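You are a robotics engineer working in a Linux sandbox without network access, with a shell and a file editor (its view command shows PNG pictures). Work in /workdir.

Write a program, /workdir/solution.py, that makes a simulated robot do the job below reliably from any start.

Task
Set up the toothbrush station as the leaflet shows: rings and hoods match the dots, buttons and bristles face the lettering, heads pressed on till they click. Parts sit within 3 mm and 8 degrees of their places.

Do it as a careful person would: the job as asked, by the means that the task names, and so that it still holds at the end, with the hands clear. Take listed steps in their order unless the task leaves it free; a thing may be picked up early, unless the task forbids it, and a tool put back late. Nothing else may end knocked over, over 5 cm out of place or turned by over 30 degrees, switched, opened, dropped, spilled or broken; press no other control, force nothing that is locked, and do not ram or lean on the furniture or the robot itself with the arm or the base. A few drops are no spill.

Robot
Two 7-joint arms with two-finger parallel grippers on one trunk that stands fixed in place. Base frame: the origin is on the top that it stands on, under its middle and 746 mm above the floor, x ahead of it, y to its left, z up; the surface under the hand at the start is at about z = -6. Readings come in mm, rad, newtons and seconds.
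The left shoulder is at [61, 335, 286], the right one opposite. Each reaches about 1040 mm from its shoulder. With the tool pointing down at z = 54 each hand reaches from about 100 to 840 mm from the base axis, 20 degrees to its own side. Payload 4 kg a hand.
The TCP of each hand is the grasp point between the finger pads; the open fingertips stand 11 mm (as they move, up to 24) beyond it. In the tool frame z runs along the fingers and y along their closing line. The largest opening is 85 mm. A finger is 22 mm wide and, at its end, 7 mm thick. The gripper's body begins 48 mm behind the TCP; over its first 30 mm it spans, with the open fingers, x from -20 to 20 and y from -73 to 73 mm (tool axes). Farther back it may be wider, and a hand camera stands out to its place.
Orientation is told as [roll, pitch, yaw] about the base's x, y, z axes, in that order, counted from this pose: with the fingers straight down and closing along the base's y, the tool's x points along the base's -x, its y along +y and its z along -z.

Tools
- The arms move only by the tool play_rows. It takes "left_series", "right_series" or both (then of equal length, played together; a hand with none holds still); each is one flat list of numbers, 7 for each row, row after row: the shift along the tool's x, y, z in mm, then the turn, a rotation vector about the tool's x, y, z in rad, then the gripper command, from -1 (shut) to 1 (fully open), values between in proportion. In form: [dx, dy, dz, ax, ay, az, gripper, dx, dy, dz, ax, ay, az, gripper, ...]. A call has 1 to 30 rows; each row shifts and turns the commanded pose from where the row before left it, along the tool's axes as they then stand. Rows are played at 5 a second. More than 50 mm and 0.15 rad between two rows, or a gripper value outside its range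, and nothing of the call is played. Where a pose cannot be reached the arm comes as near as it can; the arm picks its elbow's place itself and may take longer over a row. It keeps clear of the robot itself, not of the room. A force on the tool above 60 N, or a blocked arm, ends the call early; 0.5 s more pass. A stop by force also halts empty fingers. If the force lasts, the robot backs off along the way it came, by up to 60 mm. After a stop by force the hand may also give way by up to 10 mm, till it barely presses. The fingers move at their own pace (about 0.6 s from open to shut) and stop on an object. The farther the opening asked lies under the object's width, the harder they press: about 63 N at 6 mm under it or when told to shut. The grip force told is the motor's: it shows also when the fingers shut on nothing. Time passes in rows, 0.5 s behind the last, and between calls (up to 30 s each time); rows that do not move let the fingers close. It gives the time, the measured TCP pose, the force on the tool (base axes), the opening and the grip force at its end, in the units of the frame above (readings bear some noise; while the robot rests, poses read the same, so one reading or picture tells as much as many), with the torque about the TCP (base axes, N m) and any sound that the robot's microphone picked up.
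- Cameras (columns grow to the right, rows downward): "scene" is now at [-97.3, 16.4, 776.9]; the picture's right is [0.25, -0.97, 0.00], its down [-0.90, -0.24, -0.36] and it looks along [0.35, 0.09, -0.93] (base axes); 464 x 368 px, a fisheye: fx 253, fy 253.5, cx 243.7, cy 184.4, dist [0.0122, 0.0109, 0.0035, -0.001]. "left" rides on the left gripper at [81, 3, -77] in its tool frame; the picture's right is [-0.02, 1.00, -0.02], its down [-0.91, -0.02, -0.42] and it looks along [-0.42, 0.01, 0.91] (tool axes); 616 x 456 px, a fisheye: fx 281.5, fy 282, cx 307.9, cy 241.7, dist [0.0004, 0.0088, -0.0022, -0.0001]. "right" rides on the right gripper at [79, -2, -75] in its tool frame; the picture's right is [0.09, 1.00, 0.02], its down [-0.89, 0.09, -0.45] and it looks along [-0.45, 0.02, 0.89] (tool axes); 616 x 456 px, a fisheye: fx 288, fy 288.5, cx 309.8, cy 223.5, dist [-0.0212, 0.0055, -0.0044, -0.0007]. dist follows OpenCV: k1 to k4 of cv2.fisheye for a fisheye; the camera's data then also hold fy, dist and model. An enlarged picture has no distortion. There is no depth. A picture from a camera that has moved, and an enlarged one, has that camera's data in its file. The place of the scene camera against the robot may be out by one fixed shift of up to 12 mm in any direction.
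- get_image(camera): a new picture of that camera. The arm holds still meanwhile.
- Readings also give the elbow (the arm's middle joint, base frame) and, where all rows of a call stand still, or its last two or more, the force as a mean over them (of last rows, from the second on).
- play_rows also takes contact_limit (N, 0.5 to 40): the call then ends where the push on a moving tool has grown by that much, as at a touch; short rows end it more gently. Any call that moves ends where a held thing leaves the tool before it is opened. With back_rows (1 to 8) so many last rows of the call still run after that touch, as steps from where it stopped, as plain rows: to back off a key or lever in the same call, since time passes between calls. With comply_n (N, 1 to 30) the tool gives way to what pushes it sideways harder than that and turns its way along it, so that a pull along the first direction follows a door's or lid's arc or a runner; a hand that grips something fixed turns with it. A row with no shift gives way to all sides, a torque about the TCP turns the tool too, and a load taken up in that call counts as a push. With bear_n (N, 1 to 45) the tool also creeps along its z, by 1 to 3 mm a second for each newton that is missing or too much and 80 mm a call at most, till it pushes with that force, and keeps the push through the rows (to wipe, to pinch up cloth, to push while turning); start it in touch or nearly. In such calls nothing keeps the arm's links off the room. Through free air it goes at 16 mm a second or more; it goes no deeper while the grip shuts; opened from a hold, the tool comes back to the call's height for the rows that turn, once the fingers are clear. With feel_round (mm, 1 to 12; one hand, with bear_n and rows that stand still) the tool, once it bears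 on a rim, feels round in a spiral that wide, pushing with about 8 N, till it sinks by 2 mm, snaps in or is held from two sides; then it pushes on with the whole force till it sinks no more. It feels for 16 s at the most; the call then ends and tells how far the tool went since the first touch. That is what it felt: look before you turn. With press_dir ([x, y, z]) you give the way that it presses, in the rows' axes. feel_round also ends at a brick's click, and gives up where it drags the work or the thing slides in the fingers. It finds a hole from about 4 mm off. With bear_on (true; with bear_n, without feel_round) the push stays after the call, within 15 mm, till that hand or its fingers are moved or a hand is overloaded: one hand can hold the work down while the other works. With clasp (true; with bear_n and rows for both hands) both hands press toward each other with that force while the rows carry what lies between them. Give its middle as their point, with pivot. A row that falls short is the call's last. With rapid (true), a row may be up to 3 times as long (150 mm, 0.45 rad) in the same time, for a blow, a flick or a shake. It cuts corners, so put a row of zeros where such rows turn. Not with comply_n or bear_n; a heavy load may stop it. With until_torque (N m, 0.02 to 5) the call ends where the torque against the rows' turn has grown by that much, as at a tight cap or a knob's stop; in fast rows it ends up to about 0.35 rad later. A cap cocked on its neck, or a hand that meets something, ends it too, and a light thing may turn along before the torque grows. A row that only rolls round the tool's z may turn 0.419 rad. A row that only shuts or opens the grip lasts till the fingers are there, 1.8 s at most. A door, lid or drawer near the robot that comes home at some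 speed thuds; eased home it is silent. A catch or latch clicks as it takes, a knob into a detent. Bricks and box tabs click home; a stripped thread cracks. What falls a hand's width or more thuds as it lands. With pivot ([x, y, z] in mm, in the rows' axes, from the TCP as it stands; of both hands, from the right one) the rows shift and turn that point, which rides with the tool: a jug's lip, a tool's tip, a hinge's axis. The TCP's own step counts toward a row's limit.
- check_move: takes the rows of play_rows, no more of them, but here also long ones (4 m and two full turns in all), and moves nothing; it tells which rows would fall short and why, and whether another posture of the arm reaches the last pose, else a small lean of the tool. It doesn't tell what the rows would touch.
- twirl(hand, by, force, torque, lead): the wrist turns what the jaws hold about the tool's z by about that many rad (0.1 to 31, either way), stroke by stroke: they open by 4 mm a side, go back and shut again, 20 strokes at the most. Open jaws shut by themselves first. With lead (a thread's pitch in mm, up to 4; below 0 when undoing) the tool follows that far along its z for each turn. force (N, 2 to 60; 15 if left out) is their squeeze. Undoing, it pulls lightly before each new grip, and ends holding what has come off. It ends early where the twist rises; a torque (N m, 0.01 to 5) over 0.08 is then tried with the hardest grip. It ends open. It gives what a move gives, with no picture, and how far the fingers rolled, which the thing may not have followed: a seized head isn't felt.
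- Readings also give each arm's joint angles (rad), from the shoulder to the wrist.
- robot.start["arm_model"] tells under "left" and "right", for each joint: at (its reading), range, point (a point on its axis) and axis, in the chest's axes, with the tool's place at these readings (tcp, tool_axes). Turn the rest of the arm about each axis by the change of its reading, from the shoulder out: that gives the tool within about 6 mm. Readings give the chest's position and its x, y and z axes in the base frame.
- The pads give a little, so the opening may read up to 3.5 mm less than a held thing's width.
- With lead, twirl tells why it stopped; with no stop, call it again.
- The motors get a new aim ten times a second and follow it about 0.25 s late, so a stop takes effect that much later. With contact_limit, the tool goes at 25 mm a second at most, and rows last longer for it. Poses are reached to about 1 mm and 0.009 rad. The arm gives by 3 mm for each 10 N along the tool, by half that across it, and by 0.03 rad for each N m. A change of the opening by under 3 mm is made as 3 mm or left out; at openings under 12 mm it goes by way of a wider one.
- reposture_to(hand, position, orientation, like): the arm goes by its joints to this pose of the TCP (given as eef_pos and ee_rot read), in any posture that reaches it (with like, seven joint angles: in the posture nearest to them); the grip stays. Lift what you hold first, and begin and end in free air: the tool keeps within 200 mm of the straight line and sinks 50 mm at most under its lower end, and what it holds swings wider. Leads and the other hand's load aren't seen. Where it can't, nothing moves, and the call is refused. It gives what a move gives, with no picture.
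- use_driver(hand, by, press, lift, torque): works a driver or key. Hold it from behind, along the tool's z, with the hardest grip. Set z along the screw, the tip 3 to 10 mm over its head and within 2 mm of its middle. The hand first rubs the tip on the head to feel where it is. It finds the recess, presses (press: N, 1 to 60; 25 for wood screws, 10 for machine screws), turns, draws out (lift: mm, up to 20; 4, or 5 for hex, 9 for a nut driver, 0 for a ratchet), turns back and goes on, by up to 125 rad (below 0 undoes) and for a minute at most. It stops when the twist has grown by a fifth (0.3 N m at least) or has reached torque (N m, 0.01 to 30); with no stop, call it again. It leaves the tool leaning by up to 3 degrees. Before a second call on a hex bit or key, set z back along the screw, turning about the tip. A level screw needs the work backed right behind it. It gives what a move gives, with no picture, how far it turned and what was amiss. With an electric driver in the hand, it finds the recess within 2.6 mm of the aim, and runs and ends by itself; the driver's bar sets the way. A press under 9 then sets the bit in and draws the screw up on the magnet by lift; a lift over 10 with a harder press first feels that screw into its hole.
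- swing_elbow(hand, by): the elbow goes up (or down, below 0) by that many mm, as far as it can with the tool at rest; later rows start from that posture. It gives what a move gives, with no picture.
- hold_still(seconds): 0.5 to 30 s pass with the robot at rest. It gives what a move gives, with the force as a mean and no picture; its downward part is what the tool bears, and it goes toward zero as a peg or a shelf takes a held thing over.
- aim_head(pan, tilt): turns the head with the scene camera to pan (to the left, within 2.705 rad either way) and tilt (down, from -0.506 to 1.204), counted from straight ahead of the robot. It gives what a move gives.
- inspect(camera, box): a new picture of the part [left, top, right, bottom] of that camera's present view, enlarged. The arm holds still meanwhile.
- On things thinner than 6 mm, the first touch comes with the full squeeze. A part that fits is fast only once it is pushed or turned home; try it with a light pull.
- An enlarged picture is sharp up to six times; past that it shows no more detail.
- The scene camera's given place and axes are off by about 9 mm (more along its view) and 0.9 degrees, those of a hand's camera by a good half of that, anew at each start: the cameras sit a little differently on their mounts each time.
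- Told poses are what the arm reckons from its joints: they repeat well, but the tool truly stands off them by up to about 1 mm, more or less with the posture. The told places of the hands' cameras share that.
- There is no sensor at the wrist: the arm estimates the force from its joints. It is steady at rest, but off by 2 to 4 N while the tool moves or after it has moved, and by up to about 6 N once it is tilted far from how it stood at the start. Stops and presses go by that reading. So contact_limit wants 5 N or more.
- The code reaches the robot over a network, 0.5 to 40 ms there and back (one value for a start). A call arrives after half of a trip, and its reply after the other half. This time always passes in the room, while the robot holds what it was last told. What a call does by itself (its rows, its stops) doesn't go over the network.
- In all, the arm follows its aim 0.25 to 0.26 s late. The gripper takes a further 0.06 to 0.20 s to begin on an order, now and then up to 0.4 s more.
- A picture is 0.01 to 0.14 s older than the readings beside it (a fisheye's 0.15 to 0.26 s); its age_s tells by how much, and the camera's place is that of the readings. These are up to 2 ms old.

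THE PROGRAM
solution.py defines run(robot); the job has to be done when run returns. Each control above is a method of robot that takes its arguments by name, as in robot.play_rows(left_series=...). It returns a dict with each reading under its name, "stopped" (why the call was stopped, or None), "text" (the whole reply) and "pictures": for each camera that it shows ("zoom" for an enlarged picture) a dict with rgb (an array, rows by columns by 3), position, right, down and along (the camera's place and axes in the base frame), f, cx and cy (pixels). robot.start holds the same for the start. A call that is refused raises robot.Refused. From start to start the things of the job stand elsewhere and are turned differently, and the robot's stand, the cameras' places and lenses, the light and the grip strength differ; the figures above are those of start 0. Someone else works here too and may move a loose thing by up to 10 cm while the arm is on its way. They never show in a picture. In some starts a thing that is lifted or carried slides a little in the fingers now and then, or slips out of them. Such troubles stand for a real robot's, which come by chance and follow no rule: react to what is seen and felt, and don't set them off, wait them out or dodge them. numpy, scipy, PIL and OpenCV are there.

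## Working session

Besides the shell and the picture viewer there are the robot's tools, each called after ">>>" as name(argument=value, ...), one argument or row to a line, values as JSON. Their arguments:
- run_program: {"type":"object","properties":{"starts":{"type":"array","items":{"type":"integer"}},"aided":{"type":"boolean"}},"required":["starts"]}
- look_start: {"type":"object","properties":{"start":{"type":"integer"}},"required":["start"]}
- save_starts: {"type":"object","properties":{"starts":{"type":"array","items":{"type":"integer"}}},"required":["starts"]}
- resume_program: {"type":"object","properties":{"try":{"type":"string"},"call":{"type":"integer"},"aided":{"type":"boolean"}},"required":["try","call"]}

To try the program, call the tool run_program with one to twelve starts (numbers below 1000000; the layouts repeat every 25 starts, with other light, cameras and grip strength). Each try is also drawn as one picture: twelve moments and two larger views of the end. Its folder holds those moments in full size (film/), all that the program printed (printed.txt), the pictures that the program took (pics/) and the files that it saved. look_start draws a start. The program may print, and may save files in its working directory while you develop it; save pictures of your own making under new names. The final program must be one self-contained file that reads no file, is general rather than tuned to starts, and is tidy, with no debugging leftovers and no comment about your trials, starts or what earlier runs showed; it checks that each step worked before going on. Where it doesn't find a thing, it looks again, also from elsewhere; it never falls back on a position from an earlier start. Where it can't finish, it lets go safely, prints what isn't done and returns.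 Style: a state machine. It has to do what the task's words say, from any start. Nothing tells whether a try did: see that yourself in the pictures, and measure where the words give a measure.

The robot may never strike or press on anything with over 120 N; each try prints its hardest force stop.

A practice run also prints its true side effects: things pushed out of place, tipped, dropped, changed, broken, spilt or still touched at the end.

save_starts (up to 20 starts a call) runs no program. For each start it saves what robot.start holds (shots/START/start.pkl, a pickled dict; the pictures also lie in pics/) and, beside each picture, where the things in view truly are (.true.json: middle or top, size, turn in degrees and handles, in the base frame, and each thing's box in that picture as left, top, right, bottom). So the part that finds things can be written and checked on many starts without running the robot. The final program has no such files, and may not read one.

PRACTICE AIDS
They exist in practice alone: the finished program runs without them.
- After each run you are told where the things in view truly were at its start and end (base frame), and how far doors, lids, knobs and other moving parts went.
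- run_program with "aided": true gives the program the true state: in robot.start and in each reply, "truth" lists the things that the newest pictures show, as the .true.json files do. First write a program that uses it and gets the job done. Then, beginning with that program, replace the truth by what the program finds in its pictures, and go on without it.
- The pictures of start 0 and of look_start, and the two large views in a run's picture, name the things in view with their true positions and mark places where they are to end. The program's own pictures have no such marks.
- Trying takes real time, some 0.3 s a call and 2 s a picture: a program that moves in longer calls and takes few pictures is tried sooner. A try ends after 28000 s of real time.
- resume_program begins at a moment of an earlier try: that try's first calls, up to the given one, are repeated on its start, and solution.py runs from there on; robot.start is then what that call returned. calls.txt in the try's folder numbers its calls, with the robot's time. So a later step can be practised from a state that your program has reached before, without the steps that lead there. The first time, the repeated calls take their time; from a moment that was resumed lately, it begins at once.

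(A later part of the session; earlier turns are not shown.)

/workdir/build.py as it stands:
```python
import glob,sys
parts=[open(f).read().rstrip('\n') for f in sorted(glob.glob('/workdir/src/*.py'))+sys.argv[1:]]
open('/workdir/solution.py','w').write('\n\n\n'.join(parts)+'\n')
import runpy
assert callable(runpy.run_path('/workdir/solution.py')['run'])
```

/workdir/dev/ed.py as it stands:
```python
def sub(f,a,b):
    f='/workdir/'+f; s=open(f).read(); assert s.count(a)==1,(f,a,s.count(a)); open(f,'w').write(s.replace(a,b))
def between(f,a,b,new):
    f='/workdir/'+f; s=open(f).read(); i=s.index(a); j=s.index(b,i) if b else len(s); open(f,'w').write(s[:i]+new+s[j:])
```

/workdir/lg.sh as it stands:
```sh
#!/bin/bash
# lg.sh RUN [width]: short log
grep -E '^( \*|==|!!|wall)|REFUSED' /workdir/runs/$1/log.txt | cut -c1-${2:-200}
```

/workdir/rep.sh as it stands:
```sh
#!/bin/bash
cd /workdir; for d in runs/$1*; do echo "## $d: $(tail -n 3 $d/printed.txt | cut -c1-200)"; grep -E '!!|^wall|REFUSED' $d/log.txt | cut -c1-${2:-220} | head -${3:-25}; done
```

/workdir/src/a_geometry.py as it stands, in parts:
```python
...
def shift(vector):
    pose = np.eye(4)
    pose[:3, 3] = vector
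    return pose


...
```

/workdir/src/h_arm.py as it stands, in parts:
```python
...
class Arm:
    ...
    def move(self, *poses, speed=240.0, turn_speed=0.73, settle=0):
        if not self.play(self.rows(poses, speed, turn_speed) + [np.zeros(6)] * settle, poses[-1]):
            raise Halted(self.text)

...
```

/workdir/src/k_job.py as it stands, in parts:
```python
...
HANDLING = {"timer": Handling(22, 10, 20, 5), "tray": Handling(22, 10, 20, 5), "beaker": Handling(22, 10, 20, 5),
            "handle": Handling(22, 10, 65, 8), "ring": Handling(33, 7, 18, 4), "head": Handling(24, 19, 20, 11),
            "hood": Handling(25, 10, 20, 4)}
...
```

>>> run_program(
  starts=[25,27,28,30,31,32],
  aided=true,
)

```text
start 25: the program ran to its end; ended at 173 s after 106 calls; force stops 0; side effects: tb timer is still touched; picture: runs/028_start25/film.png
truly, at the start (base frame, mm): toothbrush handle middle [209.0, 358.0, 83.0], turned -160.0 degrees; red ring middle [340.0, -335.0, 9.0], turned -38.0 degrees; red hood middle [236.0, -459.0, 9.0], turned 20.0 degrees; toothbrush handle middle [197.0, 301.0, 83.0], turned -134.0 degrees; yellow ring middle [325.0, -243.0, -1.0], turned -124.0 degrees; yellow hood middle [392.0, -116.0, 9.0], turned -3.0 degrees; toothbrush handle middle [185.0, 245.0, 83.0], turned 80.0 degrees; green ring middle [553.0, -370.0, -1.0], turned 92.0 degrees; green hood middle [377.0, -485.0, 19.0], turned 141.0 degrees; toothbrush handle middle [173.0, 189.0, 83.0], turned 46.0 degrees; blue ring middle [174.0, -69.0, -1.0], turned -101.0 degrees; blue hood middle [148.0, -384.0, 9.0], turned 66.0 degrees; rinsing beaker middle [390.0, 494.0, 35.0], turned 147.0 degrees; rinsing beaker middle [364.0, 268.0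, 35.0], turned -56.0 degrees; floss tray middle [20.0, -139.0, 12.0], turned 104.0 degrees; sand timer middle [437.0, 9.0, 31.0], turned -126.0 degrees
truly, at the end (base frame, mm): toothbrush handle middle [209.0, 358.0, 83.0], turned -160.0 degrees; red ring middle [340.0, -335.0, 9.0], turned -38.0 degrees; red hood middle [236.0, -459.0, 9.0], turned 20.0 degrees; toothbrush handle middle [197.0, 301.0, 83.0], turned -134.0 degrees; yellow ring middle [325.0, -243.0, -1.0], turned -124.0 degrees; yellow hood middle [392.0, -116.0, 9.0], turned -3.0 degrees; toothbrush handle middle [185.0, 245.0, 83.0], turned 80.0 degrees; green ring middle [553.0, -370.0, -1.0], turned 92.0 degrees; green hood middle [377.0, -485.0, 19.0], turned 141.0 degrees; toothbrush handle middle [173.0, 189.0, 83.0], turned 46.0 degrees; blue ring middle [174.0, -69.0, -1.0], turned -101.0 degrees; blue hood middle [148.0, -384.0, 9.0], turned 66.0 degrees; rinsing beaker middle [390.0, 494.0, 35.0], turned 147.0 degrees; rinsing beaker middle [364.0, 268.0, 35.0], turned -56.0 degrees; floss tray middle [20.0, -139.0, 12.0], turned 104.0 degrees; sand timer middle [252.0, -81.0, 137.0], turned -114.0 degrees
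py", line 1567, in run
    state = getattr(self, state.name.lower())()
  File "solution.py", line 2066, in g
    try: r=f(self)
           ~^^^^^^
  File "solution.py", line 1870, in aim
    entry, hover, _ = HANDLING[part.kind]
    ^^^^^^^^^^^^^^^
ValueError: too many values to unpack (expected 3)

start 27: the program ran to its end; ended at 182 s after 109 calls; force stops 0; side effects: tb timer is still touched; picture: runs/028_start27/film.png
truly, at the start (base frame, mm): toothbrush handle middle [305.0, 289.0, 74.0], turned 81.0 degrees; red ring middle [331.0, -489.0, -6.0], turned -156.0 degrees; red hood middle [203.0, -540.0, 4.0], turned 17.0 degrees; toothbrush handle middle [294.0, 236.0, 74.0], turned 137.0 degrees; yellow ring middle [411.0, -443.0, -6.0], turned 136.0 degrees; yellow hood middle [74.0, -473.0, 4.0], turned -148.0 degrees; toothbrush handle middle [282.0, 183.0, 74.0], turned -90.0 degrees; green ring middle [194.0, -445.0, 4.0], turned 46.0 degrees; green hood middle [188.0, -486.0, 14.0], turned 91.0 degrees; toothbrush handle middle [271.0, 130.0, 74.0], turned -153.0 degrees; blue ring middle [361.0, -181.0, -6.0], turned -76.0 degrees; blue hood middle [355.0, -272.0, 4.0], turned -108.0 degrees; rinsing beaker middle [431.0, 212.0, 28.0], turned 45.0 degrees; rinsing beaker middle [402.0, 94.0, 28.0], turned 86.0 degrees; floss tray middle [334.0, -403.0, 7.0], turned -109.0 degrees; sand timer middle [115.0, 122.0, 25.0], turned 36.0 degrees
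truly, at the end (base frame, mm): toothbrush handle middle [305.0, 289.0, 74.0], turned 81.0 degrees; red ring middle [331.0, -489.0, -6.0], turned -156.0 degrees; red hood middle [203.0, -540.0, 4.0], turned 17.0 degrees; toothbrush handle middle [294.0, 236.0, 74.0], turned 137.0 degrees; yellow ring middle [411.0, -443.0, -6.0], turned 136.0 degrees; yellow hood middle [74.0, -473.0, 4.0], turned -148.0 degrees; toothbrush handle middle [282.0, 183.0, 74.0], turned -90.0 degrees; green ring middle [194.0, -445.0, 4.0], turned 46.0 degrees; green hood middle [188.0, -486.0, 14.0], turned 91.0 degrees; toothbrush handle middle [271.0, 130.0, 74.0], turned -153.0 degrees; blue ring middle [361.0, -181.0, -6.0], turned -76.0 degrees; blue hood middle [355.0, -272.0, 4.0], turned -108.0 degrees; rinsing beaker middle [431.0, 212.0, 28.0], turned 45.0 degrees; rinsing beaker middle [402.0, 94.0, 28.0], turned 86.0 degrees; floss tray middle [334.0, -403.0, 7.0], turned -109.0 degrees; sand timer middle [219.0, -147.0, 135.0], turned 10.0 degrees
py", line 1567, in run
    state = getattr(self, state.name.lower())()
  File "solution.py", line 2066, in g
    try: r=f(self)
           ~^^^^^^
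  File "solution.py", line 1870, in aim
    entry, hover, _ = HANDLING[part.kind]
    ^^^^^^^^^^^^^^^
ValueError: too many values to unpack (expected 3)

start 28: the program ran to its end; ended at 177 s after 109 calls; force stops 0; side effects: tb timer is still touched; picture: runs/028_start28/film.png
truly, at the start (base frame, mm): toothbrush handle middle [270.0, 347.0, 78.0], turned 2.0 degrees; red ring middle [385.0, -374.0, 2.0], turned -33.0 degrees; red hood middle [125.0, -417.0, 11.0], turned -162.0 degrees; toothbrush handle middle [261.0, 296.0, 78.0], turned -14.0 degrees; yellow ring middle [405.0, -512.0, 2.0], turned -131.0 degrees; yellow hood middle [241.0, -332.0, 21.0], turned -86.0 degrees; toothbrush handle middle [252.0, 244.0, 78.0], turned -177.0 degrees; green ring middle [515.0, -394.0, 2.0], turned 11.0 degrees; green hood middle [108.0, -139.0, 11.0], turned 119.0 degrees; toothbrush handle middle [242.0, 193.0, 78.0], turned -19.0 degrees; blue ring middle [323.0, -556.0, 2.0], turned 160.0 degrees; blue hood middle [377.0, -324.0, 11.0], turned -83.0 degrees; rinsing beaker middle [103.0, 224.0, 34.0], turned 131.0 degrees; rinsing beaker middle [351.0, 235.0, 34.0], turned -23.0 degrees; floss tray middle [11.0, -199.0, 14.0], turned -109.0 degrees; sand timer middle [456.0, 294.0, 31.0], turned -102.0 degrees
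truly, at the end (base frame, mm): toothbrush handle middle [270.0, 347.0, 78.0], turned 2.0 degrees; red ring middle [385.0, -374.0, 2.0], turned -33.0 degrees; red hood middle [125.0, -417.0, 11.0], turned -162.0 degrees; toothbrush handle middle [261.0, 296.0, 78.0], turned -14.0 degrees; yellow ring middle [405.0, -512.0, 2.0], turned -131.0 degrees; yellow hood middle [241.0, -332.0, 21.0], turned -86.0 degrees; toothbrush handle middle [252.0, 244.0, 78.0], turned -177.0 degrees; green ring middle [515.0, -394.0, 2.0], turned 11.0 degrees; green hood middle [108.0, -139.0, 11.0], turned 119.0 degrees; toothbrush handle middle [242.0, 193.0, 78.0], turned -19.0 degrees; blue ring middle [323.0, -556.0, 2.0], turned 160.0 degrees; blue hood middle [377.0, -324.0, 11.0], turned -83.0 degrees; rinsing beaker middle [103.0, 224.0, 34.0], turned 131.0 degrees; rinsing beaker middle [351.0, 235.0, 34.0], turned -23.0 degrees; floss tray middle [11.0, -199.0, 14.0], turned -109.0 degrees; sand timer middle [225.0, -118.0, 133.0], turned -172.0 degrees
py", line 1567, in run
    state = getattr(self, state.name.lower())()
  File "solution.py", line 2066, in g
    try: r=f(self)
           ~^^^^^^
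  File "solution.py", line 1870, in aim
    entry, hover, _ = HANDLING[part.kind]
    ^^^^^^^^^^^^^^^
ValueError: too many values to unpack (expected 3)

start 30: the program ran to its end; ended at 183 s after 107 calls; force stops 0; side effects: tb timer is still touched; picture: runs/028_start30/film.png
truly, at the start (base frame, mm): toothbrush handle middle [261.0, 445.0, 76.0], turned 113.0 degrees; red ring middle [430.0, -172.0, -1.0], turned 175.0 degrees; red hood middle [301.0, -441.0, 18.0], turned -30.0 degrees; toothbrush handle middle [268.0, 393.0, 76.0], turned 128.0 degrees; yellow ring middle [303.0, -228.0, 8.0], turned -179.0 degrees; yellow hood middle [212.0, -359.0, 8.0], turned -1.0 degrees; toothbrush handle middle [275.0, 340.0, 76.0], turned 82.0 degrees; green ring middle [191.0, -268.0, -1.0], turned -49.0 degrees; green hood middle [205.0, -457.0, 8.0], turned 105.0 degrees; toothbrush handle middle [282.0, 288.0, 76.0], turned -170.0 degrees; blue ring middle [377.0, -227.0, 8.0], turned -78.0 degrees; blue hood middle [223.0, -244.0, 4.0], turned 153.0 degrees; rinsing beaker middle [433.0, 489.0, 31.0], turned 42.0 degrees; rinsing beaker middle [338.0, 422.0, 31.0], turned -20.0 degrees; floss tray middle [505.0, -220.0, 11.0], turned -101.0 degrees; sand timer middle [179.0, -16.0, 29.0], turned 127.0 degrees
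truly, at the end (base frame, mm): toothbrush handle middle [261.0, 445.0, 76.0], turned 113.0 degrees; red ring middle [430.0, -172.0, -1.0], turned 175.0 degrees; red hood middle [301.0, -441.0, 18.0], turned -30.0 degrees; toothbrush handle middle [268.0, 393.0, 76.0], turned 128.0 degrees; yellow ring middle [303.0, -228.0, 8.0], turned -179.0 degrees; yellow hood middle [212.0, -359.0, 8.0], turned -1.0 degrees; toothbrush handle middle [275.0, 340.0, 76.0], turned 82.0 degrees; green ring middle [191.0, -268.0, -1.0], turned -49.0 degrees; green hood middle [205.0, -457.0, 8.0], turned 105.0 degrees; toothbrush handle middle [282.0, 288.0, 76.0], turned -170.0 degrees; blue ring middle [377.0, -227.0, 8.0], turned -78.0 degrees; blue hood middle [223.0, -244.0, 4.0], turned 153.0 degrees; rinsing beaker middle [433.0, 489.0, 31.0], turned 42.0 degrees; rinsing beaker middle [338.0, 422.0, 31.0], turned -20.0 degrees; floss tray middle [505.0, -220.0, 11.0], turned -101.0 degrees; sand timer middle [256.0, -49.0, 134.0], turned 101.0 degrees
py", line 1567, in run
    state = getattr(self, state.name.lower())()
  File "solution.py", line 2066, in g
    try: r=f(self)
           ~^^^^^^
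  File "solution.py", line 1870, in aim
    entry, hover, _ = HANDLING[part.kind]
    ^^^^^^^^^^^^^^^
ValueError: too many values to unpack (expected 3)

start 31: the program ran to its end; ended at 173 s after 107 calls; force stops 0; side effects: tb timer is still touched; picture: runs/028_start31/film.png
truly, at the start (base frame, mm): toothbrush handle middle [221.0, 325.0, 82.0], turned -79.0 degrees; red hood middle [126.0, -112.0, 14.0], turned 24.0 degrees; toothbrush handle middle [202.0, 275.0, 82.0], turned -103.0 degrees; yellow ring middle [370.0, -305.0, 4.0], turned 172.0 degrees; yellow hood middle [124.0, -232.0, 14.0], turned 63.0 degrees; toothbrush handle middle [182.0, 226.0, 82.0], turned -119.0 degrees; green ring middle [104.0, -60.0, 4.0], turned 80.0 degrees; green hood middle [236.0, -517.0, 14.0], turned -2.0 degrees; toothbrush handle middle [163.0, 176.0, 82.0], turned 12.0 degrees; blue ring middle [151.0, -278.0, 14.0], turned 43.0 degrees; blue hood middle [326.0, -388.0, 14.0], turned 70.0 degrees; rinsing beaker middle [387.0, 133.0, 37.0], turned -67.0 degrees; rinsing beaker middle [482.0, 333.0, 37.0], turned -174.0 degrees; floss tray middle [386.0, -81.0, 16.0], turned 95.0 degrees; sand timer middle [393.0, 218.0, 34.0], turned -68.0 degrees; brush head middle [265.0, -328.0, 47.0], turned -80.0 degrees
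truly, at the end (base frame, mm): toothbrush handle middle [221.0, 325.0, 82.0], turned -79.0 degrees; red ring middle [33.0, -238.0, 4.0], turned -111.0 degrees; red hood middle [126.0, -112.0, 14.0], turned 24.0 degrees; toothbrush handle middle [202.0, 275.0, 82.0], turned -103.0 degrees; yellow ring middle [370.0, -305.0, 4.0], turned 172.0 degrees; yellow hood middle [124.0, -232.0, 14.0], turned 63.0 degrees; toothbrush handle middle [182.0, 226.0, 82.0], turned -119.0 degrees; green ring middle [104.0, -60.0, 4.0], turned 80.0 degrees; green hood middle [236.0, -517.0, 14.0], turned -2.0 degrees; toothbrush handle middle [163.0, 176.0, 82.0], turned 12.0 degrees; blue ring middle [151.0, -278.0, 14.0], turned 43.0 degrees; blue hood middle [326.0, -388.0, 14.0], turned 70.0 degrees; rinsing beaker middle [387.0, 133.0, 37.0], turned -67.0 degrees; rinsing beaker middle [482.0, 333.0, 37.0], turned -174.0 degrees; floss tray middle [386.0, -81.0, 16.0], turned 95.0 degrees; sand timer middle [234.0, -129.0, 134.0], turned -122.0 degrees
py", line 1567, in run
    state = getattr(self, state.name.lower())()
  File "solution.py", line 2066, in g
    try: r=f(self)
           ~^^^^^^
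  File "solution.py", line 1870, in aim
    entry, hover, _ = HANDLING[part.kind]
    ^^^^^^^^^^^^^^^
ValueError: too many values to unpack (expected 3)

start 32: the program ran to its end; ended at 178 s after 107 calls; force stops 0; side effects: tb timer is still touched; picture: runs/028_start32/film.png
truly, at the start (base frame, mm): toothbrush handle middle [207.0, 356.0, 77.0], turned -80.0 degrees; red ring middle [168.0, -504.0, -3.0], turned 94.0 degrees; red hood middle [486.0, -283.0, 7.0], turned -158.0 degrees; toothbrush handle middle [198.0, 302.0, 77.0], turned 130.0 degrees; yellow ring middle [364.0, -180.0, -3.0], turned 23.0 degrees; yellow hood middle [414.0, -296.0, 7.0], turned -5.0 degrees; toothbrush handle middle [190.0, 248.0, 77.0], turned 108.0 degrees; green ring middle [319.0, -581.0, -3.0], turned -65.0 degrees; green hood middle [473.0, -433.0, 7.0], turned -84.0 degrees; toothbrush handle middle [181.0, 194.0, 77.0], turned -114.0 degrees; blue ring middle [253.0, -509.0, -3.0], turned 107.0 degrees; blue hood middle [170.0, -377.0, 7.0], turned -11.0 degrees; rinsing beaker middle [342.0, 362.0, 31.0], turned -20.0 degrees; rinsing beaker middle [385.0, 283.0, 31.0], turned -42.0 degrees; floss tray middle [55.0, -156.0, 9.0], turned 32.0 degrees; sand timer middle [40.0, 124.0, 28.0], turned 94.0 degrees
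truly, at the end (base frame, mm): toothbrush handle middle [207.0, 356.0, 77.0], turned -80.0 degrees; red hood middle [486.0, -283.0, 7.0], turned -158.0 degrees; toothbrush handle middle [198.0, 302.0, 77.0], turned 130.0 degrees; yellow ring middle [364.0, -180.0, -3.0], turned 23.0 degrees; yellow hood middle [414.0, -296.0, 7.0], turned -5.0 degrees; toothbrush handle middle [190.0, 248.0, 77.0], turned 108.0 degrees; green hood middle [473.0, -433.0, 7.0], turned -84.0 degrees; toothbrush handle middle [181.0, 194.0, 77.0], turned -114.0 degrees; blue hood middle [170.0, -377.0, 7.0], turned -11.0 degrees; rinsing beaker middle [342.0, 362.0, 31.0], turned -20.0 degrees; rinsing beaker middle [385.0, 283.0, 31.0], turned -42.0 degrees; floss tray middle [55.0, -156.0, 9.0], turned 32.0 degrees; sand timer middle [211.0, -121.0, 136.0], turned 51.0 degrees; brush head middle [334.0, -306.0, 41.0], turned -61.0 degrees; brush head middle [358.0, -329.0, 41.0], turned -107.0 degrees; brush head middle [331.0, -384.0, 41.0], turned -76.0 degrees
py", line 1567, in run
    state = getattr(self, state.name.lower())()
  File "solution.py", line 2066, in g
    try: r=f(self)
           ~^^^^^^
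  File "solution.py", line 1870, in aim
    entry, hover, _ = HANDLING[part.kind]
    ^^^^^^^^^^^^^^^
ValueError: too many values to unpack (expected 3)
```

```bash
cd /workdir/dev && python - <<'E'
from ed import *
sub('src/k_job.py',"""        entry, hover, _ = HANDLING[part.kind]
        arm.move(shift(Z * (entry * part.scale + hover)) @ self.place, speed=100, settle=2)""","""        handling = HANDLING[part.kind]
        arm.move(shift(Z * (handling.entry * part.scale + handling.hover)) @ self.place, speed=100, settle=2)""")
E
cd .. && ./rep.sh 028 150 4 | grep -v '^  ' | cut -c1-160; python build.py dev/hook.py; rm -f log.txt
```

```text
## runs/028_start25:     ^^^^^^^^^^^^^^^
ValueError: too many values to unpack (expected 3)
!! EXC aim #106 ValueError ['too many values to unpack (expected 3)']
wall 224.30853724479675 cpu 43.076426582
## runs/028_start27:     ^^^^^^^^^^^^^^^
ValueError: too many values to unpack (expected 3)
!! EXC aim #109 ValueError ['too many values to unpack (expected 3)']
wall 225.48678755760193 cpu 43.396092183
## runs/028_start28:     ^^^^^^^^^^^^^^^
ValueError: too many values to unpack (expected 3)
!! EXC aim #109 ValueError ['too many values to unpack (expected 3)']
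wall 230.31107759475708 cpu 43.534614734
## runs/028_start30:     ^^^^^^^^^^^^^^^
ValueError: too many values to unpack (expected 3)
!! EXC aim #107 ValueError ['too many values to unpack (expected 3)']
wall 221.42742681503296 cpu 43.100022515
## runs/028_start31:     ^^^^^^^^^^^^^^^
ValueError: too many values to unpack (expected 3)
!! EXC aim #107 ValueError ['too many values to unpack (expected 3)']
wall 220.4340398311615 cpu 42.928978455
## runs/028_start32:     ^^^^^^^^^^^^^^^
ValueError: too many values to unpack (expected 3)
!! EXC aim #107 ValueError ['too many values to unpack (expected 3)']
wall 231.35836553573608 cpu 43.543813058
```

>>> run_program(
  starts=[31],
  aided=true,
)

```text
start 31: the program ran to its end; ended at 1309 s after 824 calls; force stops 0; side effects: none; picture: runs/029_start31/film.png
truly, at the start (base frame, mm): toothbrush handle middle [221.0, 325.0, 82.0], turned -79.0 degrees; red hood middle [126.0, -112.0, 14.0], turned 24.0 degrees; toothbrush handle middle [202.0, 275.0, 82.0], turned -103.0 degrees; yellow ring middle [370.0, -305.0, 4.0], turned 172.0 degrees; yellow hood middle [124.0, -232.0, 14.0], turned 63.0 degrees; toothbrush handle middle [182.0, 226.0, 82.0], turned -119.0 degrees; green ring middle [104.0, -60.0, 4.0], turned 80.0 degrees; green hood middle [236.0, -517.0, 14.0], turned -2.0 degrees; toothbrush handle middle [163.0, 176.0, 82.0], turned 12.0 degrees; blue ring middle [151.0, -278.0, 14.0], turned 43.0 degrees; blue hood middle [326.0, -388.0, 14.0], turned 70.0 degrees; rinsing beaker middle [387.0, 133.0, 37.0], turned -67.0 degrees; rinsing beaker middle [482.0, 333.0, 37.0], turned -174.0 degrees; floss tray middle [386.0, -81.0, 16.0], turned 95.0 degrees; sand timer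 middle [393.0, 218.0, 34.0], turned -68.0 degrees; brush head middle [265.0, -328.0, 47.0], turned -80.0 degrees
truly, at the end (base frame, mm): toothbrush handle middle [316.0, -3.0, 88.0], turned -100.0 degrees; red ring middle [316.0, -3.0, 137.0], turned -94.0 degrees; red hood middle [311.0, -2.0, 204.0], turned 80.0 degrees; toothbrush handle middle [309.0, -49.0, 88.0], turned -98.0 degrees; yellow ring middle [309.0, -49.0, 137.0], turned -138.0 degrees; yellow hood middle [305.0, -48.0, 204.0], turned 81.0 degrees; toothbrush handle middle [301.0, -97.0, 88.0], turned -99.0 degrees; green ring middle [301.0, -97.0, 137.0], turned 103.0 degrees; green hood middle [297.0, -96.0, 204.0], turned 81.0 degrees; toothbrush handle middle [293.0, -143.0, 88.0], turned -100.0 degrees; blue ring middle [293.0, -143.0, 137.0], turned -38.0 degrees; blue hood middle [289.0, -142.0, 204.0], turned 81.0 degrees; rinsing beaker middle [259.0, -194.0, 48.0], turned -106.0 degrees; rinsing beaker middle [299.0, 58.0, 48.0], turned 131.0 degrees; floss tray middle [249.0, -35.0, 27.0], turned 80.0 degrees; sand timer middle [233.0, -131.0, 45.0], turned -123.0 degrees
The toothbrush station is set up.
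```

```bash
cd /workdir && ./lg.sh 029_start31 170 | grep -E '!!|examine|inspect|press|wall|REFUSED|TWIST'
```

```text
 * inspect timer OK [-1.18 -0.64  0.  ] -0.0° lean 0.0° [0.82 0.84]  TRUTH-err [-1.6  0.6 -0.6] -0.0° tilt 0
 * inspect tray OK [ 0.03 -0.7   0.  ] -0.6° lean 0.0° [0.93 0.96]  TRUTH-err [-0.3  0.1 -0.6] -0.1° tilt 0
 * inspect beaker OK [0.05 0.62 0.  ] -0.0° lean 0.0° [0.94 0.85]  TRUTH-err [-1.5  0.  -0.7] 0.0° tilt 0
 * inspect beaker OK [-1.43  0.48  0.  ] 0.0° lean 0.0° [0.89 0.89]  TRUTH-err [-0.6  0.9 -0.7] -0.0° tilt 0
 * examine [('(163.8 177.8 4.5 | 12.3° lean 0.0°)', ' TRUTH-err [ 0.8  1.8 -1. ] 0.3° tilt 0')] rack (193.3 251.3 -1.2 | 68.5° lean 0.0°)
 * examine [('(220.6 325.7 4.7 | -17.4° lean 0.0°)', ' TRUTH-err [-0.4  0.7 -0.8] 61.6° tilt 0')] rack (191.4 251.0 -1.2 | 68.5° lean 0.0°)
 * examine [('(182.4 226.5 4.9 | -151.8° lean 0.0°)', ' TRUTH-err [ 0.4  0.5 -0.6] -32.8° tilt 0')] rack (192.2 251.6 -1.2 | 68.6° lean 0.0°)
 * examine [('(203.0 275.9 -0.6 | -103.6° lean 0.0°)', ' TRUTH-err [ 1.   0.9 -6.1] -0.6° tilt 0')] rack (193.1 250.8 -1.2 | 68.4° lean 0.0°)
== #223 handle TWIST right cost 5.3 tilt 0.25 0.25 w 27.6 42 grasp [ -3.16   0.   112.15] (163.6 177.3 4.5 | 12.2° lean 0.0°) cpu 1.0
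 * examine [('(161.9 178.1 4.5 | 70.2° lean 0.0°)', ' TRUTH-err [-0.1  2.1 -1. ] 1.2° tilt 0')] rack (181.3 256.8 -1.2 | 76.7° lean 0.0°)
== #255 handle TWIST left cost 7.6 tilt 0.80 0.80 w 27.6 35 grasp [  9.16   0.   108.67] (199.7 334.9 4.7 | -9.3° lean 0.0°) cpu 0.1
 * examine [('(200.8 336.2 4.8 | -82.1° lean 0.0°)', ' TRUTH-err [ 0.8  2.2 -0.7] -0.1° tilt 0')] rack (181.4 257.7 -1.2 | 76.4° lean 0.0°)
== #277 handle TWIST left cost 6.6 tilt 0.80 0.80 w 24.7 32 grasp [  0.     9.29 108.8 ] (200.8 336.2 4.8 | -82.1° lean 0.0°) cpu 0.3
 * examine [('(199.5 336.5 4.8 | -114.0° lean 0.0°)', ' TRUTH-err [-0.5  0.5 -0.7] -9.0° tilt 0')] rack (179.8 258.6 -1.2 | 76.5° lean 0.0°)
== #308 handle TWIST left cost 9.6 tilt 0.25 0.25 w 22.6 37 grasp [  0.     3.23 135.23] (173.5 232.4 4.9 | -143.9° lean 0.0°) cpu 0.3
!! grasp -> SEARCH #319 handle ['handle']
 * examine [('(177.4 232.7 4.8 | -110.5° lean 0.0°)', ' TRUTH-err [ 2.4  0.7 -0.7] 0.5° tilt 0')] rack (182.7 258.7 -1.2 | 76.3° lean 0.0°)
 * inspect handle OK [ 0.08 -0.49  0.  ] -0.1° lean 0.0° [0.89 0.95]  TRUTH-err [ 0.2 -0.3 -1.3] -0.6° tilt 0
 * inspect handle OK [ 0.44 -0.49  0.  ] 0.3° lean 0.0° [0.85 0.94]  TRUTH-err [ 0.4  0.6 -1.3] -0.2° tilt 0
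 * inspect handle OK [ 1.24 -0.27  0.  ] 0.8° lean 0.0° [0.86 0.93]  TRUTH-err [ 1.   0.7 -1.3] 0.3° tilt 0
 * inspect handle BAD !! [ 0.61 -0.21  1.21] 7.8° lean 1.0° [0.91 0.95]  TRUTH-err [ 0.2  0.6 -0.1] -0.7° tilt 0
 * examine [('(318.7 -2.1 11.4 | -91.3° lean 1.0°)', ' TRUTH-err [ 0.5  0.3 -0.1] -0.3° tilt 0')] rack (182.7 258.7 -1.2 | 76.3° lean 0.0°)
 * inspect handle OK [ 1.19 -0.28  0.  ] -0.1° lean 0.0° [0.88 0.95]  TRUTH-err [ 0.8  0.5 -1.3] 0.4° tilt 0
!! approach -> SEARCH #504 yellow ring ['head']
 * inspect blue ring OK [-0.6   0.57  0.  ] -0.0° lean 0.0° [0.88 0.93]  TRUTH-err [-0.3  0.2 -1. ] -0.0° tilt 0
 * inspect green ring OK [-0.96 -0.11  0.  ] -0.0° lean 0.0° [0.89 0.95]  TRUTH-err [-0.5  0.3 -1. ] -0.0° tilt 0
 * inspect yellow ring OK [-0.8  -0.63  0.  ] -0.0° lean 0.0° [0.89 0.89]  TRUTH-err [-0.6 -0.  -1. ] 0.0° tilt 0
 * inspect red ring OK [-0.81 -0.79  0.  ] 0.0° lean 0.0° [0.89 0.95]  TRUTH-err [ 0.2  0.1 -1. ] -0.0° tilt 0
 * press head [-0.06  0.42  0.04] RELEASE clicks 1
 * press head [-0.36  0.2  -0.5 ] RELEASE clicks 1
== #621 head DETOUR !! right cost 8.5 tilt 0.50 0.50 w 14.7 29 grasp [-6.37 -4.37 71.53] (276.5 -370.3 8.8 | -97.9° lean 0.0°) cpu 0.5
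 * press head [0.22 0.98 0.61] RELEASE clicks 1
 * press head [ 0.49  0.16 -0.31] RELEASE clicks 1
 * inspect head OK [-1.04  0.45  0.  ] -1.1° lean 0.0° [0.89 0.9 ] 
 * inspect head OK [-1.11 -0.04  0.  ] 0.6° lean 0.0° [0.89 0.93] 
 * inspect head OK [-1.86 -0.11  0.  ] 2.3° lean 0.0° [0.92 0.93] 
 * inspect head OK [-1.14 -0.31  0.  ] -0.8° lean 0.0° [0.82 0.9 ] 
!! approach -> CHOOSE #759 yellow hood []
!! approach -> CHOOSE #763 yellow hood []
!! insert -> AIM #792 red hood []
!! insert -> AIM #796 red hood []
!! insert -> AIM #800 red hood []
!! insert -> AIM #804 red hood []
!! insert -> AIM #808 red hood []
 * inspect blue hood OK [0.98 0.19 0.  ] -0.1° lean 0.0° [0.78 0.69]  TRUTH-err [-0.1  0.3  0.2] -0.6° tilt 0
 * inspect green hood OK [0.22 0.61 0.  ] 1.3° lean 0.0° [0.79 0.8 ]  TRUTH-err [-0.6  0.3  0.2] 0.8° tilt 0
 * inspect yellow hood OK [0.41 0.3  0.  ] 0.8° lean 0.0° [0.82 0.81]  TRUTH-err [-0.6  0.   0.2] 0.3° tilt 0
 * inspect red hood OK [-1.15  0.11  0.  ] 0.4° lean 0.0° [0.83 0.96]  TRUTH-err [0.4 0.3 0.2] 0.9° tilt 1
wall 909.7011456489563 cpu 95.047550402
```

>>> run_program(
  starts=[25,27,28,30,32,33,34],
  aided=true,
)

```text
start 25: the program ran to its end; ended at 1262 s after 771 calls; force stops 0; side effects: none; picture: runs/030_start25/film.png
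truly, at the start (base frame, mm): toothbrush handle middle [209.0, 358.0, 83.0], turned -160.0 degrees; red ring middle [340.0, -335.0, 9.0], turned -38.0 degrees; red hood middle [236.0, -459.0, 9.0], turned 20.0 degrees; toothbrush handle middle [197.0, 301.0, 83.0], turned -134.0 degrees; yellow ring middle [325.0, -243.0, -1.0], turned -124.0 degrees; yellow hood middle [392.0, -116.0, 9.0], turned -3.0 degrees; toothbrush handle middle [185.0, 245.0, 83.0], turned 80.0 degrees; green ring middle [553.0, -370.0, -1.0], turned 92.0 degrees; green hood middle [377.0, -485.0, 19.0], turned 141.0 degrees; toothbrush handle middle [173.0, 189.0, 83.0], turned 46.0 degrees; blue ring middle [174.0, -69.0, -1.0], turned -101.0 degrees; blue hood middle [148.0, -384.0, 9.0], turned 66.0 degrees; rinsing beaker middle [390.0, 494.0, 35.0], turned 147.0 degrees; rinsing beaker middle [364.0, 268.0, 35.0], turned -56.0 degrees; floss tray middle [20.0, -139.0, 12.0], turned 104.0 degrees; sand timer middle [437.0, 9.0, 31.0], turned -126.0 degrees
truly, at the end (base frame, mm): toothbrush handle middle [328.0, 66.0, 90.0], turned -92.0 degrees; red ring middle [329.0, 66.0, 143.0], turned 17.0 degrees; red hood middle [324.0, 65.0, 216.0], turned 87.0 degrees; toothbrush handle middle [325.0, 15.0, 90.0], turned -95.0 degrees; yellow ring middle [325.0, 15.0, 143.0], turned -96.0 degrees; yellow hood middle [321.0, 15.0, 216.0], turned 87.0 degrees; toothbrush handle middle [322.0, -37.0, 90.0], turned -93.0 degrees; green ring middle [322.0, -37.0, 143.0], turned 148.0 degrees; green hood middle [317.0, -37.0, 217.0], turned -93.0 degrees; toothbrush handle middle [319.0, -88.0, 90.0], turned -94.0 degrees; blue ring middle [319.0, -88.0, 143.0], turned -120.0 degrees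; blue hood middle [314.0, -87.0, 216.0], turned -93.0 degrees; rinsing beaker middle [305.0, 130.0, 47.0], turned 84.0 degrees; rinsing beaker middle [288.0, -148.0, 47.0], turned -105.0 degrees; floss tray middle [260.0, 23.0, 24.0], turned 87.0 degrees; sand timer middle [254.0, -82.0, 44.0], turned -114.0 degrees
The toothbrush station is set up.

start 27: the program ran to its end; ended at 1233 s after 762 calls; force stops 0; side effects: none; picture: runs/030_start27/film.png
truly, at the start (base frame, mm): toothbrush handle middle [305.0, 289.0, 74.0], turned 81.0 degrees; red ring middle [331.0, -489.0, -6.0], turned -156.0 degrees; red hood middle [203.0, -540.0, 4.0], turned 17.0 degrees; toothbrush handle middle [294.0, 236.0, 74.0], turned 137.0 degrees; yellow ring middle [411.0, -443.0, -6.0], turned 136.0 degrees; yellow hood middle [74.0, -473.0, 4.0], turned -148.0 degrees; toothbrush handle middle [282.0, 183.0, 74.0], turned -90.0 degrees; green ring middle [194.0, -445.0, 4.0], turned 46.0 degrees; green hood middle [188.0, -486.0, 14.0], turned 91.0 degrees; toothbrush handle middle [271.0, 130.0, 74.0], turned -153.0 degrees; blue ring middle [361.0, -181.0, -6.0], turned -76.0 degrees; blue hood middle [355.0, -272.0, 4.0], turned -108.0 degrees; rinsing beaker middle [431.0, 212.0, 28.0], turned 45.0 degrees; rinsing beaker middle [402.0, 94.0, 28.0], turned 86.0 degrees; floss tray middle [334.0, -403.0, 7.0], turned -109.0 degrees; sand timer middle [115.0, 122.0, 25.0], turned 36.0 degrees
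truly, at the end (base frame, mm): toothbrush handle middle [299.0, -67.0, 80.0], turned -102.0 degrees; red ring middle [309.0, -20.0, 130.0], turned -79.0 degrees; red hood middle [203.0, -540.0, 4.0], turned 17.0 degrees; toothbrush handle middle [309.0, -20.0, 80.0], turned -102.0 degrees; yellow ring middle [300.0, -67.0, 130.0], turned -161.0 degrees; yellow hood middle [295.0, -66.0, 199.0], turned 78.0 degrees; toothbrush handle middle [290.0, -114.0, 80.0], turned -101.0 degrees; green ring middle [291.0, -115.0, 130.0], turned 169.0 degrees; green hood middle [286.0, -113.0, 199.0], turned -102.0 degrees; toothbrush handle middle [280.0, -162.0, 80.0], turned -102.0 degrees; blue ring middle [280.0, -162.0, 130.0], turned -72.0 degrees; blue hood middle [277.0, -161.0, 199.0], turned -101.0 degrees; rinsing beaker middle [242.0, -213.0, 40.0], turned -9.0 degrees; rinsing beaker middle [295.0, 42.0, 40.0], turned 74.0 degrees; floss tray middle [239.0, -49.0, 18.0], turned 78.0 degrees; sand timer middle [220.0, -147.0, 37.0], turned 9.0 degrees
Not in place: head, red hood

start 28: the program ran to its end; ended at 1159 s after 743 calls; force stops 0; side effects: none; picture: runs/030_start28/film.png
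truly, at the start (base frame, mm): toothbrush handle middle [270.0, 347.0, 78.0], turned 2.0 degrees; red ring middle [385.0, -374.0, 2.0], turned -33.0 degrees; red hood middle [125.0, -417.0, 11.0], turned -162.0 degrees; toothbrush handle middle [261.0, 296.0, 78.0], turned -14.0 degrees; yellow ring middle [405.0, -512.0, 2.0], turned -131.0 degrees; yellow hood middle [241.0, -332.0, 21.0], turned -86.0 degrees; toothbrush handle middle [252.0, 244.0, 78.0], turned -177.0 degrees; green ring middle [515.0, -394.0, 2.0], turned 11.0 degrees; green hood middle [108.0, -139.0, 11.0], turned 119.0 degrees; toothbrush handle middle [242.0, 193.0, 78.0], turned -19.0 degrees; blue ring middle [323.0, -556.0, 2.0], turned 160.0 degrees; blue hood middle [377.0, -324.0, 11.0], turned -83.0 degrees; rinsing beaker middle [103.0, 224.0, 34.0], turned 131.0 degrees; rinsing beaker middle [351.0, 235.0, 34.0], turned -23.0 degrees; floss tray middle [11.0, -199.0, 14.0], turned -109.0 degrees; sand timer middle [456.0, 294.0, 31.0], turned -102.0 degrees
truly, at the end (base frame, mm): toothbrush handle middle [299.0, -38.0, 84.0], turned -100.0 degrees; red ring middle [306.0, 8.0, 132.0], turned 15.0 degrees; red hood middle [303.0, 8.0, 198.0], turned 81.0 degrees; toothbrush handle middle [307.0, 8.0, 84.0], turned -99.0 degrees; yellow ring middle [299.0, -38.0, 132.0], turned -54.0 degrees; yellow hood middle [295.0, -38.0, 198.0], turned -99.0 degrees; toothbrush handle middle [293.0, -85.0, 84.0], turned -99.0 degrees; green ring middle [292.0, -85.0, 132.0], turned 62.0 degrees; green hood middle [289.0, -85.0, 198.0], turned 81.0 degrees; toothbrush handle middle [284.0, -130.0, 84.0], turned -99.0 degrees; blue ring middle [285.0, -129.0, 132.0], turned -115.0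 degrees; blue hood middle [281.0, -128.0, 198.0], turned -99.0 degrees; rinsing beaker middle [291.0, 66.0, 45.0], turned 106.0 degrees; rinsing beaker middle [250.0, -181.0, 45.0], turned -77.0 degrees; floss tray middle [-41.0, -218.0, 14.0], turned -109.0 degrees; sand timer middle [225.0, -118.0, 42.0], turned -172.0 degrees
Not in place: tray

start 30: the program ran to its end; ended at 1262 s after 787 calls; force stops 0; side effects: none; picture: runs/030_start30/film.png
truly, at the start (base frame, mm): toothbrush handle middle [261.0, 445.0, 76.0], turned 113.0 degrees; red ring middle [430.0, -172.0, -1.0], turned 175.0 degrees; red hood middle [301.0, -441.0, 18.0], turned -30.0 degrees; toothbrush handle middle [268.0, 393.0, 76.0], turned 128.0 degrees; yellow ring middle [303.0, -228.0, 8.0], turned -179.0 degrees; yellow hood middle [212.0, -359.0, 8.0], turned -1.0 degrees; toothbrush handle middle [275.0, 340.0, 76.0], turned 82.0 degrees; green ring middle [191.0, -268.0, -1.0], turned -49.0 degrees; green hood middle [205.0, -457.0, 8.0], turned 105.0 degrees; toothbrush handle middle [282.0, 288.0, 76.0], turned -170.0 degrees; blue ring middle [377.0, -227.0, 8.0], turned -78.0 degrees; blue hood middle [223.0, -244.0, 4.0], turned 153.0 degrees; rinsing beaker middle [433.0, 489.0, 31.0], turned 42.0 degrees; rinsing beaker middle [338.0, 422.0, 31.0], turned -20.0 degrees; floss tray middle [505.0, -220.0, 11.0], turned -101.0 degrees; sand timer middle [179.0, -16.0, 29.0], turned 127.0 degrees
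truly, at the end (base frame, mm): toothbrush handle middle [316.0, -49.0, 82.0], turned -88.0 degrees; red ring middle [307.0, 92.0, 131.0], turned -149.0 degrees; red hood middle [303.0, 92.0, 198.0], turned 93.0 degrees; toothbrush handle middle [313.0, -1.0, 82.0], turned -87.0 degrees; yellow ring middle [311.0, 46.0, 131.0], turned -116.0 degrees; yellow hood middle [307.0, 44.0, 198.0], turned -87.0 degrees; toothbrush handle middle [311.0, 45.0, 82.0], turned -87.0 degrees; green ring middle [314.0, -1.0, 131.0], turned -155.0 degrees; green hood middle [410.0, -153.0, 5.0], turned -102.0 degrees; toothbrush handle middle [307.0, 92.0, 82.0], turned -84.0 degrees; blue ring middle [317.0, -49.0, 131.0], turned -46.0 degrees; blue hood middle [223.0, -244.0, 4.0], turned 153.0 degrees; rinsing beaker middle [278.0, 148.0, 43.0], turned -14.0 degrees; rinsing beaker middle [294.0, -107.0, 43.0], turned -106.0 degrees; floss tray middle [249.0, 47.0, 22.0], turned -86.0 degrees; sand timer middle [255.0, -50.0, 40.0], turned 116.0 degrees
Not in place: blue hood, green hood

start 32: the program ran to its end; ended at 1287 s after 796 calls; force stops 0; side effects: none; picture: runs/030_start32/film.png
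truly, at the start (base frame, mm): toothbrush handle middle [207.0, 356.0, 77.0], turned -80.0 degrees; red ring middle [168.0, -504.0, -3.0], turned 94.0 degrees; red hood middle [486.0, -283.0, 7.0], turned -158.0 degrees; toothbrush handle middle [198.0, 302.0, 77.0], turned 130.0 degrees; yellow ring middle [364.0, -180.0, -3.0], turned 23.0 degrees; yellow hood middle [414.0, -296.0, 7.0], turned -5.0 degrees; toothbrush handle middle [190.0, 248.0, 77.0], turned 108.0 degrees; green ring middle [319.0, -581.0, -3.0], turned -65.0 degrees; green hood middle [473.0, -433.0, 7.0], turned -84.0 degrees; toothbrush handle middle [181.0, 194.0, 77.0], turned -114.0 degrees; blue ring middle [253.0, -509.0, -3.0], turned 107.0 degrees; blue hood middle [170.0, -377.0, 7.0], turned -11.0 degrees; rinsing beaker middle [342.0, 362.0, 31.0], turned -20.0 degrees; rinsing beaker middle [385.0, 283.0, 31.0], turned -42.0 degrees; floss tray middle [55.0, -156.0, 9.0], turned 32.0 degrees; sand timer middle [40.0, 124.0, 28.0], turned 94.0 degrees
truly, at the end (base frame, mm): toothbrush handle middle [271.0, -24.0, 83.0], turned -89.0 degrees; red ring middle [269.0, 25.0, 133.0], turned -132.0 degrees; red hood middle [120.0, -175.0, 7.0], turned 0.0 degrees; toothbrush handle middle [269.0, 25.0, 83.0], turned -88.0 degrees; yellow ring middle [270.0, -24.0, 133.0], turned 50.0 degrees; yellow hood middle [414.0, -296.0, 7.0], turned -5.0 degrees; toothbrush handle middle [272.0, -73.0, 83.0], turned -88.0 degrees; green ring middle [272.0, -72.0, 133.0], turned 17.0 degrees; green hood middle [268.0, -73.0, 203.0], turned -88.0 degrees; toothbrush handle middle [274.0, -122.0, 83.0], turned -88.0 degrees; blue ring middle [274.0, -122.0, 133.0], turned -156.0 degrees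; blue hood middle [270.0, -122.0, 203.0], turned 92.0 degrees; rinsing beaker middle [240.0, 83.0, 42.0], turned -78.0 degrees; rinsing beaker middle [249.0, -180.0, 42.0], turned -100.0 degrees; floss tray middle [208.0, -21.0, 21.0], turned -88.0 degrees; sand timer middle [211.0, -120.0, 39.0], turned 51.0 degrees
Not in place: head, yellow hood, red hood

start 33: the program ran to its end; ended at 1074 s after 707 calls; force stops 1, the hardest at 60 N; side effects: none; picture: runs/030_start33/film.png
truly, at the start (base frame, mm): toothbrush handle middle [314.0, 412.0, 76.0], turned 43.0 degrees; red ring middle [430.0, -170.0, -1.0], turned -17.0 degrees; red hood middle [153.0, -220.0, 9.0], turned -13.0 degrees; toothbrush handle middle [299.0, 362.0, 76.0], turned 169.0 degrees; yellow ring middle [210.0, -135.0, -1.0], turned -17.0 degrees; yellow hood middle [209.0, -476.0, 9.0], turned 161.0 degrees; toothbrush handle middle [285.0, 312.0, 76.0], turned 83.0 degrees; green ring middle [128.0, -389.0, -1.0], turned 160.0 degrees; green hood middle [389.0, -491.0, 9.0], turned -62.0 degrees; toothbrush handle middle [270.0, 261.0, 77.0], turned -3.0 degrees; blue ring middle [214.0, -337.0, -1.0], turned 73.0 degrees; blue hood middle [228.0, -390.0, 9.0], turned -16.0 degrees; rinsing beaker middle [144.0, 50.0, 32.0], turned 126.0 degrees; rinsing beaker middle [419.0, 311.0, 32.0], turned -179.0 degrees; floss tray middle [575.0, -340.0, 11.0], turned 164.0 degrees; sand timer middle [67.0, 225.0, 29.0], turned -105.0 degrees
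truly, at the end (base frame, mm): toothbrush handle middle [342.0, -84.0, 82.0], turned -87.0 degrees; red ring middle [330.0, 55.0, 130.0], turned 47.0 degrees; red hood middle [327.0, 55.0, 197.0], turned 95.0 degrees; toothbrush handle middle [334.0, 9.0, 82.0], turned -85.0 degrees; yellow ring middle [334.0, 8.0, 130.0], turned 46.0 degrees; yellow hood middle [330.0, 9.0, 197.0], turned -85.0 degrees; toothbrush handle middle [339.0, -37.0, 82.0], turned -85.0 degrees; green ring middle [338.0, -37.0, 130.0], turned 102.0 degrees; green hood middle [335.0, -38.0, 197.0], turned -85.0 degrees; toothbrush handle middle [331.0, 55.0, 82.0], turned -85.0 degrees; blue ring middle [342.0, -84.0, 130.0], turned -29.0 degrees; blue hood middle [338.0, -85.0, 197.0], turned -85.0 degrees; rinsing beaker middle [321.0, -142.0, 43.0], turned 86.0 degrees; rinsing beaker middle [301.0, 111.0, 43.0], turned 140.0 degrees; floss tray middle [274.0, 9.0, 22.0], turned -85.0 degrees; sand timer middle [282.0, -85.0, 40.0], turned -131.0 degrees
The toothbrush station is set up.

start 34: the program ran to its end; ended at 1115 s after 692 calls; force stops 0; side effects: none; picture: runs/030_start34/film.png
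truly, at the start (base frame, mm): toothbrush handle middle [217.0, 455.0, 78.0], turned -91.0 degrees; red ring middle [219.0, -255.0, -5.0], turned 44.0 degrees; red hood middle [261.0, -434.0, 15.0], turned -108.0 degrees; toothbrush handle middle [231.0, 400.0, 78.0], turned 76.0 degrees; yellow ring middle [207.0, -67.0, -5.0], turned -39.0 degrees; yellow hood middle [403.0, -425.0, 15.0], turned 171.0 degrees; toothbrush handle middle [244.0, 345.0, 78.0], turned -85.0 degrees; green ring middle [100.0, -223.0, -5.0], turned -64.0 degrees; green hood middle [155.0, -103.0, 6.0], turned -166.0 degrees; toothbrush handle middle [257.0, 290.0, 78.0], turned 6.0 degrees; blue ring middle [401.0, 49.0, -5.0], turned 167.0 degrees; blue hood middle [464.0, -401.0, 6.0], turned 40.0 degrees; rinsing beaker middle [384.0, 377.0, 30.0], turned -9.0 degrees; rinsing beaker middle [381.0, 302.0, 30.0], turned 152.0 degrees; floss tray middle [583.0, -283.0, 8.0], turned 145.0 degrees; sand timer middle [167.0, -4.0, 27.0], turned 154.0 degrees
truly, at the end (base frame, mm): toothbrush handle middle [455.0, 321.0, 6.0], turned -51.0 degrees; red ring middle [219.0, -255.0, -5.0], turned 44.0 degrees; red hood middle [261.0, -434.0, 15.0], turned -108.0 degrees; toothbrush handle middle [332.0, 32.0, 84.0], turned -88.0 degrees; yellow ring middle [332.0, 32.0, 137.0], turned -24.0 degrees; yellow hood middle [328.0, 31.0, 208.0], turned -87.0 degrees; toothbrush handle middle [335.0, -19.0, 84.0], turned -86.0 degrees; green ring middle [335.0, -18.0, 137.0], turned -27.0 degrees; green hood middle [330.0, -20.0, 208.0], turned -87.0 degrees; toothbrush handle middle [339.0, -69.0, 84.0], turned -86.0 degrees; blue ring middle [339.0, -69.0, 137.0], turned 154.0 degrees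; blue hood middle [335.0, -68.0, 208.0], turned 94.0 degrees; rinsing beaker middle [299.0, 140.0, 43.0], turned -50.0 degrees; rinsing beaker middle [314.0, -131.0, 43.0], turned 96.0 degrees; floss tray middle [266.0, 33.0, 20.0], turned -87.0 degrees; sand timer middle [272.0, -71.0, 39.0], turned 128.0 degrees
Not in place: handle, red ring, head, red hood
```

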